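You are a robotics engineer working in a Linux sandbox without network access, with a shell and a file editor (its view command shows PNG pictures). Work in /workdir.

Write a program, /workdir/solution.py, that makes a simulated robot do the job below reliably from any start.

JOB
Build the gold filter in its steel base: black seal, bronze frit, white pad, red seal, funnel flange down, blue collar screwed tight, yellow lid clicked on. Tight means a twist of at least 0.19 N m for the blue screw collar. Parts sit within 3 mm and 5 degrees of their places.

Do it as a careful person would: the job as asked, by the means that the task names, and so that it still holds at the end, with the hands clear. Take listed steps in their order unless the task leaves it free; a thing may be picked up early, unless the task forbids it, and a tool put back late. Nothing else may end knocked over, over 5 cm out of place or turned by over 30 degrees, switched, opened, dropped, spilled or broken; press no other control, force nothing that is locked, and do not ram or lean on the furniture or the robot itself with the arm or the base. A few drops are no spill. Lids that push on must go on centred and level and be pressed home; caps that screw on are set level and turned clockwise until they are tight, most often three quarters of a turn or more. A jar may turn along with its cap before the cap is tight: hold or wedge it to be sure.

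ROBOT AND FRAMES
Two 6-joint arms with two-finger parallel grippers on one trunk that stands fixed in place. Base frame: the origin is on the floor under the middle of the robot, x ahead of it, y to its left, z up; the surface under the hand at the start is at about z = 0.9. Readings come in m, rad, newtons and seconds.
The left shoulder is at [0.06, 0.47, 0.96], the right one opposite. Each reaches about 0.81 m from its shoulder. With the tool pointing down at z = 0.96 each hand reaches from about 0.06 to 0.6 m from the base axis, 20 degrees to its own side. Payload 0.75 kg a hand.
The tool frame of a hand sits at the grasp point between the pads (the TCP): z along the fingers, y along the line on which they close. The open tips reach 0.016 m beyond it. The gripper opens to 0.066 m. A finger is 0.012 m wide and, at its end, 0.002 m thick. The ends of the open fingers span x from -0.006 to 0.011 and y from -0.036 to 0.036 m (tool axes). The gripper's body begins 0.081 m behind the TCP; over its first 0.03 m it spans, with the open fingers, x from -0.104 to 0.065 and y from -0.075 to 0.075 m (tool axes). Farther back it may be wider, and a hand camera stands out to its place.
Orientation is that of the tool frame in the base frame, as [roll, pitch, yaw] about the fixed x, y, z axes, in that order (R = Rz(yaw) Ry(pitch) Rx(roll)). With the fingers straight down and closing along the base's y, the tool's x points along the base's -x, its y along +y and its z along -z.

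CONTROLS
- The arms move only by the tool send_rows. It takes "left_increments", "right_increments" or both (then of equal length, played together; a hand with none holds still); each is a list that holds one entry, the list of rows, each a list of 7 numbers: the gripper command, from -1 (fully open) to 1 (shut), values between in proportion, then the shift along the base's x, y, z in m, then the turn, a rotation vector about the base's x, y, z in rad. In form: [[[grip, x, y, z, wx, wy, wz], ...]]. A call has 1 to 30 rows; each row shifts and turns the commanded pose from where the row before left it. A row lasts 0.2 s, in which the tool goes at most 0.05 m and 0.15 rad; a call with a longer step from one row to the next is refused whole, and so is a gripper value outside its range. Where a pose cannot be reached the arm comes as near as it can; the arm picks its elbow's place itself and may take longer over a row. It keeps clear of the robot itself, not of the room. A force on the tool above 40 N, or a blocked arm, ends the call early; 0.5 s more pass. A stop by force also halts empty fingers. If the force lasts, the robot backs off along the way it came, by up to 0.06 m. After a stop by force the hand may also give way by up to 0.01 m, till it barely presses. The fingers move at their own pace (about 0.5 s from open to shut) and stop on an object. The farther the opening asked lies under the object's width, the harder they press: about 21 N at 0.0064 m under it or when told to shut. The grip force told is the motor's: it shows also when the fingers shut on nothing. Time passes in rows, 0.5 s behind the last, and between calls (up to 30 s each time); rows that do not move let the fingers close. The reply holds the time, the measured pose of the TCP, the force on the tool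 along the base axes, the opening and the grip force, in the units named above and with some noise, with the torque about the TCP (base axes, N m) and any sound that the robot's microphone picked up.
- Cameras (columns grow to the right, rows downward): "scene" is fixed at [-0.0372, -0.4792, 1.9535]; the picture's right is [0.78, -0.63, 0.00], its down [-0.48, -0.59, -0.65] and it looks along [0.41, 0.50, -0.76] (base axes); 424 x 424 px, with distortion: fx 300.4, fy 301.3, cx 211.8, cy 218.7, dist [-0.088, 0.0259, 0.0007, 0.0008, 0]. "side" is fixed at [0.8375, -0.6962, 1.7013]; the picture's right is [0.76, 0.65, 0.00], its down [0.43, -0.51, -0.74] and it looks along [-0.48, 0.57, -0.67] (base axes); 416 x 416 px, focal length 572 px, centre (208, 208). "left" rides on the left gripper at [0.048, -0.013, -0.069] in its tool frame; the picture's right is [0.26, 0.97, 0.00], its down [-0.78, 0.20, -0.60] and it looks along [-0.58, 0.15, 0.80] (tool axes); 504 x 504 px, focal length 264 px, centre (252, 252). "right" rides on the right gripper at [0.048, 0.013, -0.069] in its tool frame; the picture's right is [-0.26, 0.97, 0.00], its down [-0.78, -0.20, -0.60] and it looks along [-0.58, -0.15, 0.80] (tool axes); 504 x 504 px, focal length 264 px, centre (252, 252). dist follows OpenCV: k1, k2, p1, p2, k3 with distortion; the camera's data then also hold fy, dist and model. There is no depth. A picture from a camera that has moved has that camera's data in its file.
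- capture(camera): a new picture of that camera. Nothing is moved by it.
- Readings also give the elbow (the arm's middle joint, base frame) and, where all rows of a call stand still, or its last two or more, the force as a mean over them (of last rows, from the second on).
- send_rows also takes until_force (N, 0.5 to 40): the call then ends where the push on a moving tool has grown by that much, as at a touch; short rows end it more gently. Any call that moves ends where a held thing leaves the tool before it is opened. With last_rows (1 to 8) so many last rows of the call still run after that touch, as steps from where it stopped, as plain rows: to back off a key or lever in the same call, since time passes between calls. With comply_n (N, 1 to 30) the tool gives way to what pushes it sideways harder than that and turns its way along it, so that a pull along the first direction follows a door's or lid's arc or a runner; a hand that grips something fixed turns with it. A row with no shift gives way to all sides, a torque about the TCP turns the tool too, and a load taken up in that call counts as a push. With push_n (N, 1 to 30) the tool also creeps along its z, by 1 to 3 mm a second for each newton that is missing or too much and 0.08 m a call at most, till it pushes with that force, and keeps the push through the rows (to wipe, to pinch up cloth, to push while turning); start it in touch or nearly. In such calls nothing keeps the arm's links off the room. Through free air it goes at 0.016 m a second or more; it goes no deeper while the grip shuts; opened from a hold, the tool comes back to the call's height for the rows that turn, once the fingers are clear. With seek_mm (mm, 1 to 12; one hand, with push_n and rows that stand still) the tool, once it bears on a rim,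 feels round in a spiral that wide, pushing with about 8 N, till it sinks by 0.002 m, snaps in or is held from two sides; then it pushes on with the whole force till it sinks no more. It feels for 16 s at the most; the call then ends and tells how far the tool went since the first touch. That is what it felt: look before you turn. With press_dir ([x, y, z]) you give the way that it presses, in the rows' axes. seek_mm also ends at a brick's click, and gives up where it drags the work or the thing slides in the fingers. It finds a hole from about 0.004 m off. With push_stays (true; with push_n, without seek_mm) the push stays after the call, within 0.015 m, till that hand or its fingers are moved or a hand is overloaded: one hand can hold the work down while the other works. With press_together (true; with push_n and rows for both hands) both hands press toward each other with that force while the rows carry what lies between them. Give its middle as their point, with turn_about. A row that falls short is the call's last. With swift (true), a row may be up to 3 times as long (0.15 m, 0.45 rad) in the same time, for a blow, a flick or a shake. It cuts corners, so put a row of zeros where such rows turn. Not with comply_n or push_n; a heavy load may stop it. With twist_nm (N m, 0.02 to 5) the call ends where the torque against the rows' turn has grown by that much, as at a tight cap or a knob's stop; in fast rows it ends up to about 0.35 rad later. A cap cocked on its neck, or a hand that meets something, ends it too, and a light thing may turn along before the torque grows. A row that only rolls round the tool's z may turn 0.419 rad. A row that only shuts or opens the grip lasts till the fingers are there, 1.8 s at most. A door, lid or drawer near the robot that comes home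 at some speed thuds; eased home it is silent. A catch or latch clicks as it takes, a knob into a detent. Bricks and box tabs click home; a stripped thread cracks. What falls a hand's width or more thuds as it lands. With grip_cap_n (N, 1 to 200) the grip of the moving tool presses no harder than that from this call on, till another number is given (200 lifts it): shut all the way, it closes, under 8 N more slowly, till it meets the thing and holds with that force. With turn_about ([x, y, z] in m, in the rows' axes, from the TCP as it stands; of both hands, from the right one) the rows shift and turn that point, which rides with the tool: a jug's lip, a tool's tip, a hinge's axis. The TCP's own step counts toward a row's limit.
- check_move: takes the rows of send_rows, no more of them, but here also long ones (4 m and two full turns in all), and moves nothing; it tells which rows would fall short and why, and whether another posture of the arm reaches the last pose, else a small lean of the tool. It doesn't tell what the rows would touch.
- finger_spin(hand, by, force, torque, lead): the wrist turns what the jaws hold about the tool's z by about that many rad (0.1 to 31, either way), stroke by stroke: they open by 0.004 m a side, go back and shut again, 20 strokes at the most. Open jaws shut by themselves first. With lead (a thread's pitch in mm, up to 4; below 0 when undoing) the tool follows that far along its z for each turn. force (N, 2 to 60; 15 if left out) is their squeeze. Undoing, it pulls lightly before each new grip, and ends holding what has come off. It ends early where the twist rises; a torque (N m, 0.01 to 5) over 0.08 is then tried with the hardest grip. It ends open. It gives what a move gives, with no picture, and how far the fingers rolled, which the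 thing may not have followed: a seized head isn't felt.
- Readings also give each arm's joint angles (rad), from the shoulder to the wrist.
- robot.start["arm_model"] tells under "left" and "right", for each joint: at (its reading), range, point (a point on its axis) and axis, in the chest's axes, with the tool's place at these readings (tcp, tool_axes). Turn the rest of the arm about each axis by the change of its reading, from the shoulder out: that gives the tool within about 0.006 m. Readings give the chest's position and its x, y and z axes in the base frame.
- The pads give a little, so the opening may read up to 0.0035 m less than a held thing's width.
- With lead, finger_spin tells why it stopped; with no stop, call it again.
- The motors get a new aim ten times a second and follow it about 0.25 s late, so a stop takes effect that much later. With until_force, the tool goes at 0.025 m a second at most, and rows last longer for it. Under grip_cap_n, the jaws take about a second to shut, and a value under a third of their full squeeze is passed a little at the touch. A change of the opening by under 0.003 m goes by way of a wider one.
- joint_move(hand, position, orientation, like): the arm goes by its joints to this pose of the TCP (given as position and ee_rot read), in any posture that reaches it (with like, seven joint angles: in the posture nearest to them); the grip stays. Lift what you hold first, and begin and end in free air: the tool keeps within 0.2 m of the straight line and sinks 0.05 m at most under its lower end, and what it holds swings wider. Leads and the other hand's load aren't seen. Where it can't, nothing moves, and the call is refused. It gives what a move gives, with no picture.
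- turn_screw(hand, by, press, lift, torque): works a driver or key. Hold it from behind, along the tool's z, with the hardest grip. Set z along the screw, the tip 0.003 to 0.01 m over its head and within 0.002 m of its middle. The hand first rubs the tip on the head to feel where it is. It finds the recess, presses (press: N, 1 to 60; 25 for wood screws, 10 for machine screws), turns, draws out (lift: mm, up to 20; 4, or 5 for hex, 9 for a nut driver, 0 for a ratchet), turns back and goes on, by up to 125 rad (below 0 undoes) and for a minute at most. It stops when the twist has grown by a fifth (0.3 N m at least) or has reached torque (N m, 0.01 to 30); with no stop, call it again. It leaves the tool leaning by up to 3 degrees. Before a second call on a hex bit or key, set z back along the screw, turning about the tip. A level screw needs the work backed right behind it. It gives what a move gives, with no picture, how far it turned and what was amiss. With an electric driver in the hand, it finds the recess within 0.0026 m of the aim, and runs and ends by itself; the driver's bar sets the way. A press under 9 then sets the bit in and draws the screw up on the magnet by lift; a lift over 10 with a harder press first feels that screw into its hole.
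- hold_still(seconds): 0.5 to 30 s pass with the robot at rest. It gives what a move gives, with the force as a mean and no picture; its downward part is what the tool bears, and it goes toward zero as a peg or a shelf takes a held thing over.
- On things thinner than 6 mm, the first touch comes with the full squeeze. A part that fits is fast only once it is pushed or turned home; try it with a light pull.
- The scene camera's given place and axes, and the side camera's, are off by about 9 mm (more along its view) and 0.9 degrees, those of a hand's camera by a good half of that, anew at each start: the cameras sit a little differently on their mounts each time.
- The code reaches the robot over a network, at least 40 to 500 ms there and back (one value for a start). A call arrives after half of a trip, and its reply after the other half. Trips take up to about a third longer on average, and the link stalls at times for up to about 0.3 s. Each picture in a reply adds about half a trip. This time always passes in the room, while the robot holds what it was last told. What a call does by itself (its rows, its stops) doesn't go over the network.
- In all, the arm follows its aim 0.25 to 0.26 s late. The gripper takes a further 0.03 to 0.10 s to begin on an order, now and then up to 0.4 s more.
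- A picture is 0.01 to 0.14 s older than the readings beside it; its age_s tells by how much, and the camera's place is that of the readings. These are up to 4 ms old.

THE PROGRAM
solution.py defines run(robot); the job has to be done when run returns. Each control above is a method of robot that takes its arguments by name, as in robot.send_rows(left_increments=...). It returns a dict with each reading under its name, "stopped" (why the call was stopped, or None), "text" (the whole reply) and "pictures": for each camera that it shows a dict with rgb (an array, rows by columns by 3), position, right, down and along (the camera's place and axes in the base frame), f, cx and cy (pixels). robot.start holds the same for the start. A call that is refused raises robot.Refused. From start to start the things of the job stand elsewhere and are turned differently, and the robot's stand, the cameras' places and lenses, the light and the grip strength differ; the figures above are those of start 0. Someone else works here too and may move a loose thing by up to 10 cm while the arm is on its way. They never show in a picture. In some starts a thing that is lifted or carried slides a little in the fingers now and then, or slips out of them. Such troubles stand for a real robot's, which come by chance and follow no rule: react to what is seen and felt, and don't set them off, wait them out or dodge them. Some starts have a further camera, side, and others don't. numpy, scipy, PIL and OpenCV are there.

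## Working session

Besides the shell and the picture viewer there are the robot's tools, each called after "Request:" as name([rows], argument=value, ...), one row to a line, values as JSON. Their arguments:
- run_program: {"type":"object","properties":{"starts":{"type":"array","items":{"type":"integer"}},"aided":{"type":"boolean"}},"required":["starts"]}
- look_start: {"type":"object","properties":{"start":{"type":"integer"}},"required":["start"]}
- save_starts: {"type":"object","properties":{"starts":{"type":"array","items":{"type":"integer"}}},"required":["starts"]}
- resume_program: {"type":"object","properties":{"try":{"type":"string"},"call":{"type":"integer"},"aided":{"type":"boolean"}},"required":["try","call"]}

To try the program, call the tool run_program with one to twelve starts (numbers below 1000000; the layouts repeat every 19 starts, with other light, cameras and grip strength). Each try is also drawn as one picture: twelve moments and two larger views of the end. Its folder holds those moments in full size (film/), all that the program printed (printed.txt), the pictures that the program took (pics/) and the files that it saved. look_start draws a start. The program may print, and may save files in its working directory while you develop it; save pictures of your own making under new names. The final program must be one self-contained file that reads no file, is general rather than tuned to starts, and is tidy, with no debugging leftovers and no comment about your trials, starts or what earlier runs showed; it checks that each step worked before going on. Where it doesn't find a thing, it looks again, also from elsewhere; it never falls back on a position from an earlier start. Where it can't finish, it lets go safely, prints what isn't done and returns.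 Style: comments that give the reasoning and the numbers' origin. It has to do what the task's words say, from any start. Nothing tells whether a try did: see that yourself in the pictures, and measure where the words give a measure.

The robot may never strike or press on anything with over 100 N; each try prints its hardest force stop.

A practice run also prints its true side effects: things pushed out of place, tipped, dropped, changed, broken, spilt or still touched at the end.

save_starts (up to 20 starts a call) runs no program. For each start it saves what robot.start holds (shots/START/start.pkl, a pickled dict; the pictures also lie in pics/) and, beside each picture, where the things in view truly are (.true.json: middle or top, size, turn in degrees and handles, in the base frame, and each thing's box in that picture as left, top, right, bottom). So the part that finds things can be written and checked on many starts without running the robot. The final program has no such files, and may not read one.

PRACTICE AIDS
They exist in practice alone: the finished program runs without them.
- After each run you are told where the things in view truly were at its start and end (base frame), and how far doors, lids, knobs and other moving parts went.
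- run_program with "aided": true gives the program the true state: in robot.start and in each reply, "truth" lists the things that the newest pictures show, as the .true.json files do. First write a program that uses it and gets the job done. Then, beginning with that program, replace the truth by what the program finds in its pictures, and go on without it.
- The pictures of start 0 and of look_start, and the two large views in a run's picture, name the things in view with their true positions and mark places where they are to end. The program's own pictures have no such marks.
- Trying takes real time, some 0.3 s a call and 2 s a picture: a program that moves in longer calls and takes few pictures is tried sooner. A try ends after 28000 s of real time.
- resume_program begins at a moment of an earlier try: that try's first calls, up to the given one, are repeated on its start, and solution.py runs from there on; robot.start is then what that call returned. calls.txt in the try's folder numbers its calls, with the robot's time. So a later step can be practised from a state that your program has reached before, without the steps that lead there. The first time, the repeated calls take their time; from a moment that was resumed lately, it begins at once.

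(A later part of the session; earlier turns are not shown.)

```bash
cd /workdir && grep -n "up against" -B32 -A12 solution.py | cut -c1-150; grep -n "def pick" -A75 solution.py | cut -c1-150 | head -150; tail -95 runs/065_start418/calls.txt | tr '\n' ';'; ls runs/065_start418/pics | grep png | tail -30 | tr '\n' ' '
```

```text
749-        """Joint readings along the straight way to a pose, with at most the pace (m) to a row."""
750-        joints = self.joints if start is None else start
751-        here, turned = self.true(joints)[:2]
752-        here = here + turned @ point
753-        turn = rotvec(axes @ turned.T)
754-        count = int(max(np.linalg.norm(place - here) / pace, np.linalg.norm(turn) / min(0.11, 8 * pace))) + 1
755-        path = []
756-        for share in np.arange(1, count + 1) / count:
757-            joints = self.solve(here + share * (place - here), rot(share * turn) @ turned, point, joints)
758-            if joints is None:
759-                raise self.out_of_reach(place, axes)
760-            path.append(joints)
761-        return path
762-
763-    def go(self, place, axes, point=(0, 0, 0), pace=0.03, **options):
764-        return self.follow(self.line(place, axes, point, pace), **options)
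765-
766-    def shift(self, by, pace=0.02, **options):
767-        place, axes = self.pose()
768-        return self.go(place + by, axes, pace=pace, **options)
769-
770-    def settle(self, place, axes, point, sideways, upright):
771-        """Corrects by the readings till the point is within these distances of the place.
772-
773-        The big joints move in jerks of a millimetre or two at the hand, the wrist's in a third of that.
774-        So once the height is right, the wrist alone mends the rest, for a fraction of a degree of tilt.
775-        """
776-        for corrected in range(6):
777-            at, turned, spins, pivots = self.true()
778-            # In free air the joints' friction reads as 0.2 N m at the most. An overshoot ends with the first correction.
779-            if corrected and np.linalg.norm(self.reply[self.side + "_moment"]) > 0.55:
780-                self.shun()
781:                raise Setback("the hand is up against something")
782-            at = at + turned @ point
783-            miss = place - at
784-            if abs(miss[2]) > upright or flat(miss) > 3.5 * MM or np.linalg.norm(rotvec(axes @ turned.T)) > 2 * DEG:
785-                self.go(place, axes, point, pace=0.01)
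786-            elif flat(miss) > sideways:
787-                J = np.cross(spins, at - pivots).T[:2]
788-                ease = np.array([0.02, 0, 0, 1, 1, 0])
789-                self.follow([self.joints + 0.8 * ease * (J.T @ np.linalg.solve(J * ease @ J.T, miss[:2]))])
790-            else:
791-                return
792-
793-    def press(self, force, rows=8, **options):
--
1705-            normal = fit.axes[:, 2] @ self.base.axes
1706-            if angle(normal, UP) < 4.5 * DEG:
1707-                return
1708-            uphill = unit(UP - normal * normal[2])
1709-            top = (fit.place - self.base.place) @ self.base.axes + normal * thing.shape.height
1710-            self.poke(top + uphill * 16 * MM, force, drag=unit(uphill * (1, 1, 0)) * -15 * MM)
1711-        print(f"{thing.name}: may still lean a little; the funnel's seat will tell")
1712-
1713-    # -- funnel
1714-
1715-    def set_funnel(self, thing, heading):
1716-        for _ in range(3):
1717-            self.hover(thing, heading, self.base, RIM + 5 * MM, 0.9 * MM, 2 * MM)
1718-            if self.sink(thing, RIM - 1 * MM):
1719-                self.arm.press(6, 5)
1720-                self.let_go(thing, SEATS["funnel"])
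1721-                return
1722-        raise Setback("it does not go into the well")
1723-
1724-    def secure_funnel(self, thing):
1725-        height, true = self.inspect(thing, [SEATS["funnel"], RIM])
1726-        # On the rim, or on a disc that is askew, it would stand 4 mm high; glare on the base can add 2 mm.
1727-        if height > SEATS["funnel"] + 2.7 * MM or not true:
1728-            self.take_off(thing, "it does not stand in the well")
1729-
1730-    # -- collar
1731-
1732-    def thread_on(self, collar, heading, stops):
1733-        """Brings the collar's ledge over the funnel's top. Returns whether it got past.
1734-
1735-        The skirt has 3.7 mm of play round the tube, but the ledge only 0.5 mm, and feeling for the way
1736-        would drag the loose funnel along. So the collar leans: its low side passes the tube with room
1737:        to spare, and is drawn up against it on the way down, which leaves all the play to the high side.
1738-        """
1739-        self.hover(collar, heading, self.funnel, FUNNEL_TOP - LEDGE + 6 * MM, 0.8 * MM, 2 * MM, stops[0][2] * DEG)
1740-        top, outward = self.funnel.pose((0, 0, self.funnel.shape.height))[0], rot(UP * heading)[:, 0]
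1741-        ledge = collar.place + collar.axes[:, 2] * LEDGE
1742-        level = self.level_axes(collar, heading)
1743-        self.through([(top + (outward * out - UP * down) * MM, level @ rot([0, -lean * DEG, 0]), ledge)
1744-                      for out, down, lean in stops], 0.002)
1745-        self.world.doubt(self.funnel, 0.4 * MM, 0, 1 * DEG)
1746-        self.look_at_work()
1747-        return self.height(collar) < FUNNEL_TOP - LEDGE - 1.5 * MM
1748-
1749-    def set_collar(self, thing, heading):
1312:    def pick(self, thing, heights):
1313-        """Takes a part up, with a grip that can bring it to these heights over the base."""
1314-        if thing.lies is not UPRIGHT:
1315-            self.study(thing)
1316-        if thing.upset():
1317-            self.turn_over(thing)
1318-            raise Setback("it had to be turned over")
1319-        arm, self.tilt, heading = self.plan(thing, heights)
1320-        self.take(thing, arm, thing.lean() @ tool_axes(heading, self.tilt))
1321-
1322-    def take(self, thing, arm, axes):
1323-        """Grips a part with the hand set like this, and lifts it."""
1324-        def target():
1325-            if not self.look(thing)[0]:
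1326-                thing.lose()
1327-                arm.shun()               # something may hide it from this side
1328-                raise Setback("it is not where it was")
1329-            return thing.middle() + UP * short
1330-
1331-        width, point = GRIPS[thing.name]
1332-        top = UP * thing.shape.sag(thing.axes)
1333-        # The tips stay 2.5 mm over the bench. A disc is too thin for much leeway, but it lies on a post.
1334-        depth = -((tip_corners(FULL_OPENING) - point) @ axes[2]).min()
1335-        short, leeway = (0, 1 * MM) if thing.name in DISCS else (max(0, depth + 2.5 * MM - top[2]), 2 * MM)
1336-        self.call(arm)
1337-        arm.grip = OPEN
1338-        self.travel(thing.middle() - axes @ point, axes, thing.middle()[2] + 0.08)
1339-        self.world.doubt(thing, 1 * MM, 0.3 * MM, 0.2 * DEG)
1340-        arm.go(target() + top + UP * 0.02, axes, point, pace=0.02)
1341-        place = target()
1342-        fallen = (thing.name in DISCS and abs(thing.place[2] - BENCH - PEDESTAL) > 4 * MM
1343-                  and angle(thing.axes[:, 2], UP) < 15 * DEG)
1344-        if fallen:
1345-            point = TIP_CORNER
1346-        arm.settle(place + top + UP * 0.012, axes, point, 1.5 * MM, 5 * MM)
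1347-        arm.go(place, axes, point, pace=0.008)
1348-        for _ in range(4):
1349-            place = target()
1350-            miss = place - arm.pose(point)[0]
1351-            if flat(miss) < 1.2 * MM and abs(miss[2]) < leeway:
1352-                break
1353-            arm.settle(place, axes, point, 1.0 * MM, 0.9 * leeway)
1354-        if fallen:
1355-            # Off its post, a disc leaves no room under it: the tips have to rest on what it lies on.
1356-            arm.press(2, 2)
1357-        at, turned = arm.pose()
1358-        self.source = (arm.joints, (thing.middle() - at) @ turned)
1359-        arm.set_grip(SHUT, grip_cap_n=SQUEEZE)
1360-        if not arm.holds(width):
1361-            thing.lose()
1362-            raise Setback("the fingers missed it")
1363-        arm.width = width
1364-        # The fingers draw the part into their middle.
1365-        at, turned = arm.pose()
1366-        drawn = turned[:, 1] * ((place - at) @ turned[:, 1])
1367-        self.world.put(thing, thing.place - drawn, thing.axes, 1 * MM, 1 * MM, 3 * DEG, arm)
1368-        arm.shift(UP * 0.025, pace=0.008)
1369-        self.look()
1370-        self.check_hold(thing)
1371-
1372-    def check_hold(self, thing):
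1373-        """Finds the part in the fingers, in the latest picture. It may have slid or pivoted between the pads.
1374-
1375-        A slide along the line of sight hardly spoils the old pose's fit, so both guesses are always tried.
1376-        """
1377-        world = self.world
1378-        self.picture.unmask()            # the camera looks between the fingers, so they hide nothing that they hold
1379-        world.doubt(thing, 0.15 * MM, 0.15 * MM, 0.4 * DEG)
1380-        stayed, sure = self.measure(thing), world.P.copy()
1381-        world.doubt(thing, 3 * MM, 3 * MM, 8 * DEG)
1382-        pivot = thing.axes[1, :2]
1383-        fit = self.measure(thing, tilts=[pivot * turn * DEG for turn in (0, 8, -8, 16, -16)])
1384-        slid = fit.support >= stayed.support and np.linalg.norm(fit.place - stayed.place) > 1.5 * MM
1385-        if stayed.support > fit.support - 0.1 and stayed.surprise < 4 and not slid:
1386-            fit, world.P = stayed, sure
1387-        # A third of a seal's edges lie black on black and may not show at all.
305 528.7 s send_rows;306 530.1 s send_rows;307 531.6 s send_rows;308 533.0 s send_rows;309 534.4 s send_rows;310 535.8 s send_rows;311 537.8 s send_rows;312 542.5 s send_rows;313 542.8 s capture;314 544.3 s send_rows;315 546.0 s send_rows;316 547.8 s send_rows;317 549.5 s send_rows;318 550.9 s send_rows;319 552.3 s send_rows;320 553.7 s send_rows;321 555.4 s send_rows;322 556.7 s send_rows;323 558.1 s send_rows;324 559.5 s send_rows;325 560.8 s send_rows;326 562.9 s send_rows;327 563.3 s capture;328 567.4 s send_rows;329 567.7 s capture;330 569.6 s send_rows;331 569.9 s capture;332 571.7 s send_rows;333 572.0 s capture;334 574.0 s send_rows;335 575.9 s send_rows;336 576.9 s send_rows;337 579.0 s send_rows;338 579.3 s capture;339 580.9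 s send_rows;340 581.3 s capture;341 583.3 s send_rows;342 585.1 s send_rows;343 586.7 s send_rows;344 587.0 s capture;345 589.0 s send_rows;346 590.8 s send_rows;347 591.9 s send_rows;348 595.1 s send_rows;349 595.4 s capture;350 597.0 s send_rows;351 597.3 s capture;352 599.3 s send_rows;353 600.9 s send_rows;354 601.2 s capture;355 603.2 s send_rows;356 605.0 s send_rows;357 605.4 s capture;358 607.4 s send_rows;359 607.7 s capture;360 609.7 s send_rows;361 610.0 s capture;362 612.0 s send_rows;363 613.9 s send_rows;364 614.2 s capture;365 618.1 s send_rows;366 618.4 s capture;367 620.5 s send_rows;368 622.3 s send_rows;369 624.1 s send_rows;370 624.5 s capture;371 626.4 s send_rows;372 628.2 s send_rows;373 630.0 s send_rows;374 630.4 s capture;375 632.8 s send_rows;376 633.0 s capture;377 635.3 s send_rows;378 635.6 s capture;379 637.9 s send_rows;380 638.2 s capture;381 643.1 s send_rows;382 643.5 s capture;383 646.8 s send_rows;384 648.8 s send_rows;385 651.0 s send_rows;386 651.3 s capture;387 653.4 s send_rows;388 653.8 s capture;389 655.4 s send_rows;390 657.0 s send_rows;391 659.0 s send_rows;392 660.6 s send_rows;393 663.4 s send_rows;394 665.3 s send_rows;395 668.0 s send_rows;396 670.2 s send_rows;397 670.6 s capture;398 672.4 s send_rows;399 675.6 s send_rows;302_right.png 310_right.png 319_right.png 329_right.png 343_right.png 359_right.png 374_right.png 376_right.png 378_right.png 380_right.png 385_right.png 387_right.png 391_right.png 397_right.png 399_right.png 402_right.png 405_right.png 407_right.png 409_right.png 412_right.png 414_right.png 418_right.png 423_right.png 425_right.png 427_right.png 429_right.png 431_right.png 435_right.png 437_right.png 447_right.png 
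```

```bash
cd /workdir && python - <<'EOF'
import glob, cv2, numpy as np, os
fs = sorted(glob.glob('runs/065_start418/pics/*.png'))
sel = fs[-24:]
tiles=[]
for f in sel:
    im=cv2.imread(f); im=cv2.resize(im,(250,250),interpolation=cv2.INTER_AREA)
    cv2.putText(im,os.path.basename(f)[:6],(3,16),cv2.FONT_HERSHEY_SIMPLEX,0.55,(0,0,255),2)
    tiles.append(im)
while len(tiles)%6: tiles.append(np.zeros_like(tiles[0]))
cv2.imwrite('view/a.png',np.vstack([np.hstack(tiles[i:i+6]) for i in range(0,len(tiles),6)]))
EOF
```

```text
(no output)
```

View /workdir/view/a.png

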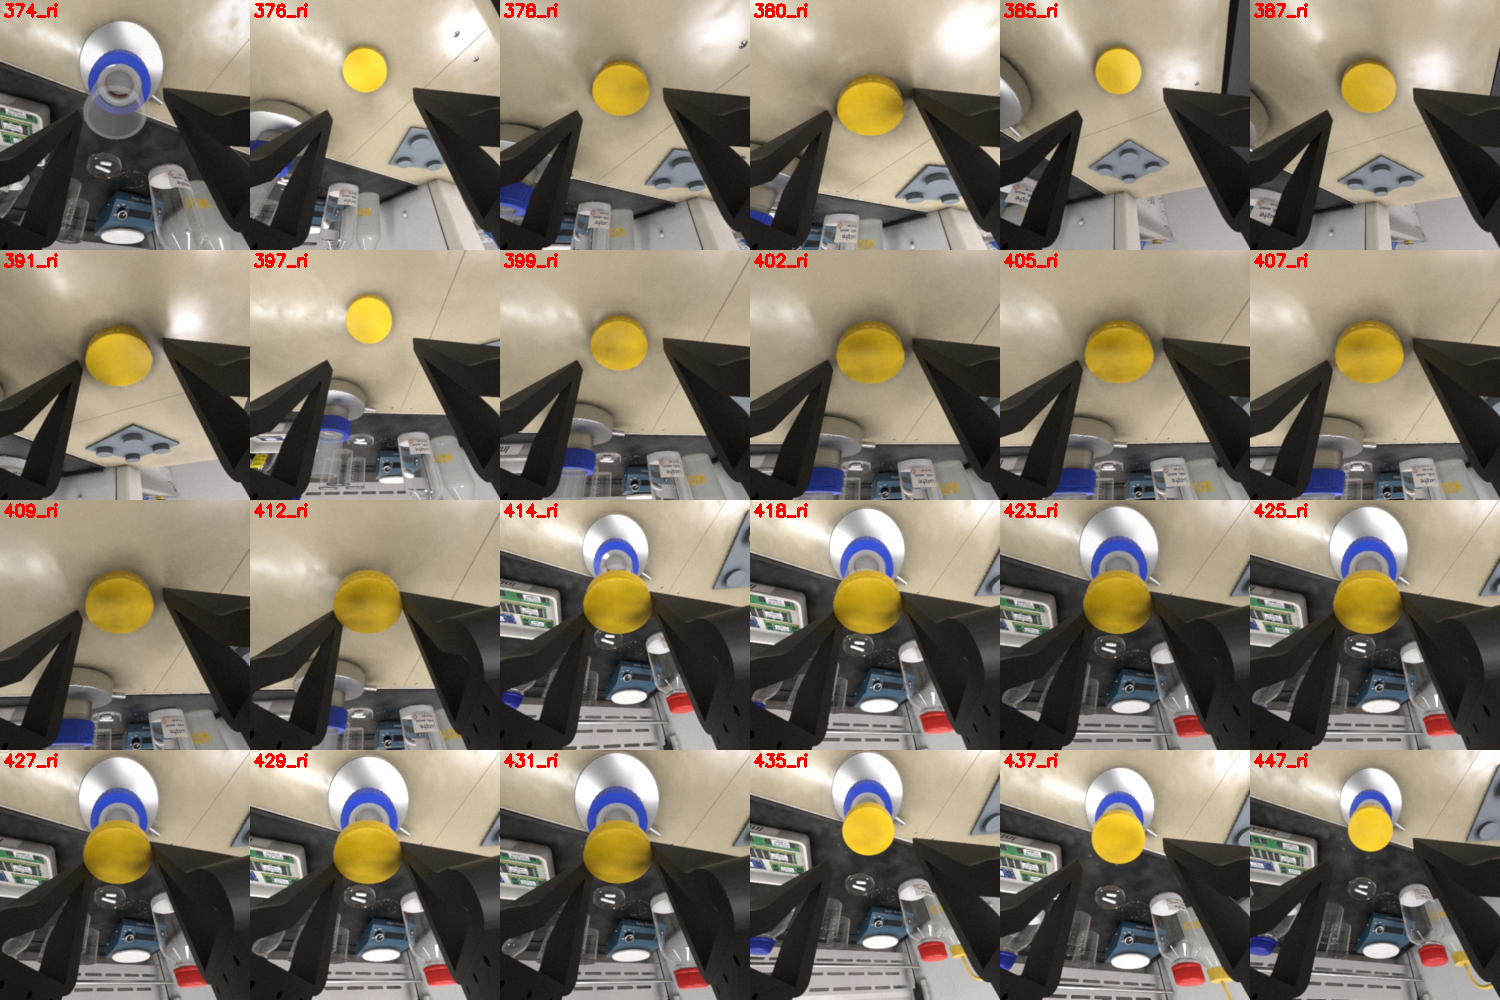

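```bash
cd /workdir && for f in $(grep -l "up against" runs/06[0-3]_*/printed.txt); do d=$(dirname $f); echo "== $d"; n=$(grep -n "up against" $d/detail.txt | head -1 | cut -d: -f1); echo line $n; sed -n "$((n-26)),$((n+3))p" $d/detail.txt | cut -c1-230; done; cat dev/res.py | head -40
```

```text
== runs/060_start305
line 502
   [293] send_rows l 1  p [0.3156, 0.0418, 0.9743] F [1.0, -2.0, 0.8] Mz 0.04 w 0.066
   [294] send_rows l 7  p [0.3168, 0.0399, 1.0252] F [-3.5, 6.5, -2.8] Mz 0.02 w 0.066
  [295] L78 l base        view 1.00 sup 0.93 surp 0.7 [0.6 0.  1.6] [-0.1 -0.1] 
  [295] L78 l funnel      view 0.83 sup 0.82 surp 2.5 [-0.2  0.1 -1.4] [ 0.  -0.1] over [-0.3  0.4 57.4] 0.3
  [295] L78 l collar      view 0.42 sup 0.94 surp 1.0 [-0.3  0.2  1.2] [ 0.4 -0. ] over [-0.  0. 50.] 0.0
  [295] L78 l collar      view 0.42 sup 0.94 surp 0.3 [-0.3  0.3  1.4] [ 0.6 -0.1] over [-0.  0. 50.] 0.0
  [295] L78 l collar      view 0.42 sup 0.94 surp 1.6 [-0.2  0.3 -2.2] [ 0.6 -0.3] over [-0. -0. 54.] 0.0
  [295] L78 l collar      view 0.42 sup 0.97 surp 0.5 [-0.2  0.4 -2.6] [ 0.9 -0.2] over [-0. -0. 54.] 0.0
  [295] L78 l collar      view 0.42 sup 0.97 surp 4.7 [-0.3  0.2 -7.1] [ 0.3 -0.3] over [-0.  0. 60.] 0.0
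  [295] L78 l collar      view 0.42 sup 0.95 surp 1.4 [-0.3  0.3 -8.5] [ 0.5 -0.1] over [-0.  0. 60.] 0.0
  [295] L78 l collar      view 0.42 sup 0.94 surp 1.0 [-0.3  0.2  1.2] [ 0.5 -0. ] over [-0.  0. 50.] 0.0
collar: turned by 730 degrees, twist 0.53 N m
MARK 'lid' call 295 t 454.4 {}
PLAN lid right tilt 20 heading 60
   [296] send_rows l 4  p [0.317, 0.0402, 1.0721] F [-4.5, 7.5, -3.9] Mz -0.01 w 0.066
   [297] send_rows l 13  p [0.2397, 0.3815, 1.1529] F [2.2, 0.3, 2.4] Mz -0.03 w 0.066
   [298] send_rows r 16  p [0.2944, -0.0598, 0.9783] F [0.2, -0.4, 1.7] Mz 0.03 w 0.066
  [299] L79 r lid         view 1.00 sup 0.98 surp 0.5 [0.3 0.  0.3] [-0.1  0.1] 
   [300] send_rows r 3  p [0.2961, -0.0605, 0.9401] F [0.1, 1.2, 2.3] Mz -0.03 w 0.066
  [301] L80 r lid         view 1.00 sup 0.96 surp 0.6 [ 0.4 -0.1  0.2] [-0.   0.2] 
   [302] send_rows r 5  p [0.2989, -0.057, 0.9353] F [-0.3, -0.5, 1.2] Mz -0.01 w 0.066
   [303] send_rows r 4  p [0.2979, -0.0597, 0.9175] F [-1.9, -4.6, 13.2] Mz -0.28 w 0.066
  [304] L81 r lid         view 1.00 sup 0.96 surp 0.9 [ 0.5  0.1 -0.1] [-0. -0.] 
   [305] send_rows r 5  p [0.2984, -0.0588, 0.9175] F [-3.1, -4.8, 10.3] Mz -0.22 w 0.066
   [306] send_rows r 5  p [0.2987, -0.0583, 0.9177] F [-3.0, -4.7, 10.3] Mz -0.23 w 0.066
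   [307] send_rows r 5  p [0.299, -0.0579, 0.9177] F [-1.0, -3.5, 11.1] Mz -0.25 w 0.066
lid: the hand is up against something; trying again
MARK 'recover lid' call 307 t 473.9 {}
   [308] send_rows r 1  p [0.299, -0.0579, 0.9177] F [-1.6, -3.3, 11.1] Mz -0.23 w 0.066
PLAN lid right tilt 20 heading 90
== runs/062_start320
line 749
  [367] L83 r lid         view 1.00 sup 0.59 surp 2.0 [ 2.2  1.2 -2.8] [-18.1  -6.6] 
  [367] L83 r lid         view 1.00 sup 0.57 surp 1.6 [3.3 0.3 1.8] [-12.6  -7.2] 
  [367] L83 r lid         view 1.00 sup 0.52 surp 1.4 [ 0.9 -0.1 -1.1] [-14.   -0.3] 
  [367] L83 r lid         view 1.00 sup 0.95 surp 2.6 [ 4.7 -1.6  0.9] [ -7.4 -23.7] 
  [367] L83 r lid         view 1.00 sup 0.93 surp 2.5 [ 2.8 -1.5 -1.4] [ -6.9 -23.1] 
  [367] L83 r lid         view 1.00 sup 0.95 surp 2.4 [-0.  -0.1  0.8] [ 7.7 23.2] 
  [367] L83 r lid         view 1.00 sup 1.00 surp 0.7 [ 0.4 -0.6 -2.9] [3.2 4.2] 
  [367] L83 r lid         view 1.00 sup 0.95 surp 1.2 [2.3 0.3 1.4] [11.9 -0.4] 
  [367] L83 r lid         view 1.00 sup 0.93 surp 1.3 [ 0.6  0.4 -1.3] [12.4  0.4] 
  [367] L83 r lid         view 1.00 sup 0.95 surp 1.3 [ 3.3 -0.3  1.5] [  6.  -10.5] 
  [367] L83 r lid         view 1.00 sup 0.95 surp 1.2 [ 1.5 -0.1 -1.1] [ 6.7 -9.8] 
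  [367] L83 r lid         view 1.00 sup 0.95 surp 1.3 [ 3.4 -1.4  1.3] [ -5.7 -10.4] 
  [367] L83 r lid         view 1.00 sup 0.93 surp 1.2 [ 1.6 -1.3 -1.2] [-5.1 -9.9] 
  [367] L83 r lid         view 1.00 sup 0.95 surp 0.4 [ 2.3 -0.8  1.3] [ 0.1 -0.4] 
  [367] L83 r lid         view 1.00 sup 0.93 surp 0.2 [ 0.5 -0.8 -1.1] [0.6 0.5] 
  [367] L83 r lid         view 1.00 sup 0.95 surp 0.4 [ 2.3 -0.8  1.3] [ 0.1 -0.4] 
  [367] L83 r lid         view 1.00 sup 0.93 surp 0.2 [ 0.5 -0.8 -1.1] [0.6 0.5] 
PLAN lid right tilt 24 heading 38
   [368] send_rows r 11  p [0.3485, -0.245, 0.9869] F [-0.1, 0.4, 0.4] Mz 0.0 w 0.0659
  [369] L84 r lid         view 1.00 sup 0.97 surp 0.7 [ 0.7 -0.5 -1.5] [0.4 0.4] 
   [370] send_rows r 3  p [0.3479, -0.2461, 0.9447] F [0.5, 0.9, 1.4] Mz -0.02 w 0.0659
  [371] L85 r lid         view 1.00 sup 0.96 surp 1.0 [ 0.4 -0.1 -0.4] [-0.  -0.4] 
   [372] send_rows r 5  p [0.3492, -0.2467, 0.9351] F [-0.4, -0.6, 1.6] Mz 0.01 w 0.0659
   [373] send_rows r 3  p [0.35, -0.248, 0.9199] F [-4.4, -3.9, 12.6] Mz 0.21 w 0.0659
  [374] L86 r lid         view 1.00 sup 0.96 surp 1.1 [0.4 0.  0.3] [-0.3 -0.1] 
   [375] send_rows r 5  p [0.3504, -0.2477, 0.9204] F [-5.4, -4.8, 13.2] Mz -0.31 w 0.0659
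lid: the hand is up against something; trying again
MARK 'recover lid+' call 375 t 601.9 {}
   [376] send_rows r 1  p [0.3504, -0.2477, 0.9203] F [-5.2, -3.8, 14.0] Mz -0.32 w 0.0659
PLAN lid right tilt 24 heading 67
RESUME = ('055_start302', 'recover black seal++')
def run(robot):
    def body(job, px):
        t = job.things['black seal']
        job.recover(t); job.install(t)
    guarded(robot, body, RESUME)
```

```bash
cd /workdir && cmp solution.py runs/065_start419/solution.py && cmp solution.py runs/064_start401/solution.py && echo "solution.py is the file that was tried"; cat runs/06[45]_start*/printed.txt | sed 's/turned by.*/tight/' | sort | uniq -c; grep -ho "twist [0-9.]*" runs/06[45]_start*/printed.txt | sort | sed -n '1p;$p'
```

```text
solution.py is the file that was tried
      1 black seal: it slipped out of the fingers; trying again
      3 collar: it is not where it was; trying again
     19 collar: tight
      2 funnel: it is not where it was; trying again
      1 lid: it is not where it was; trying again
      3 lid: the hand is up against something; trying again
twist 0.36
twist 0.76
```

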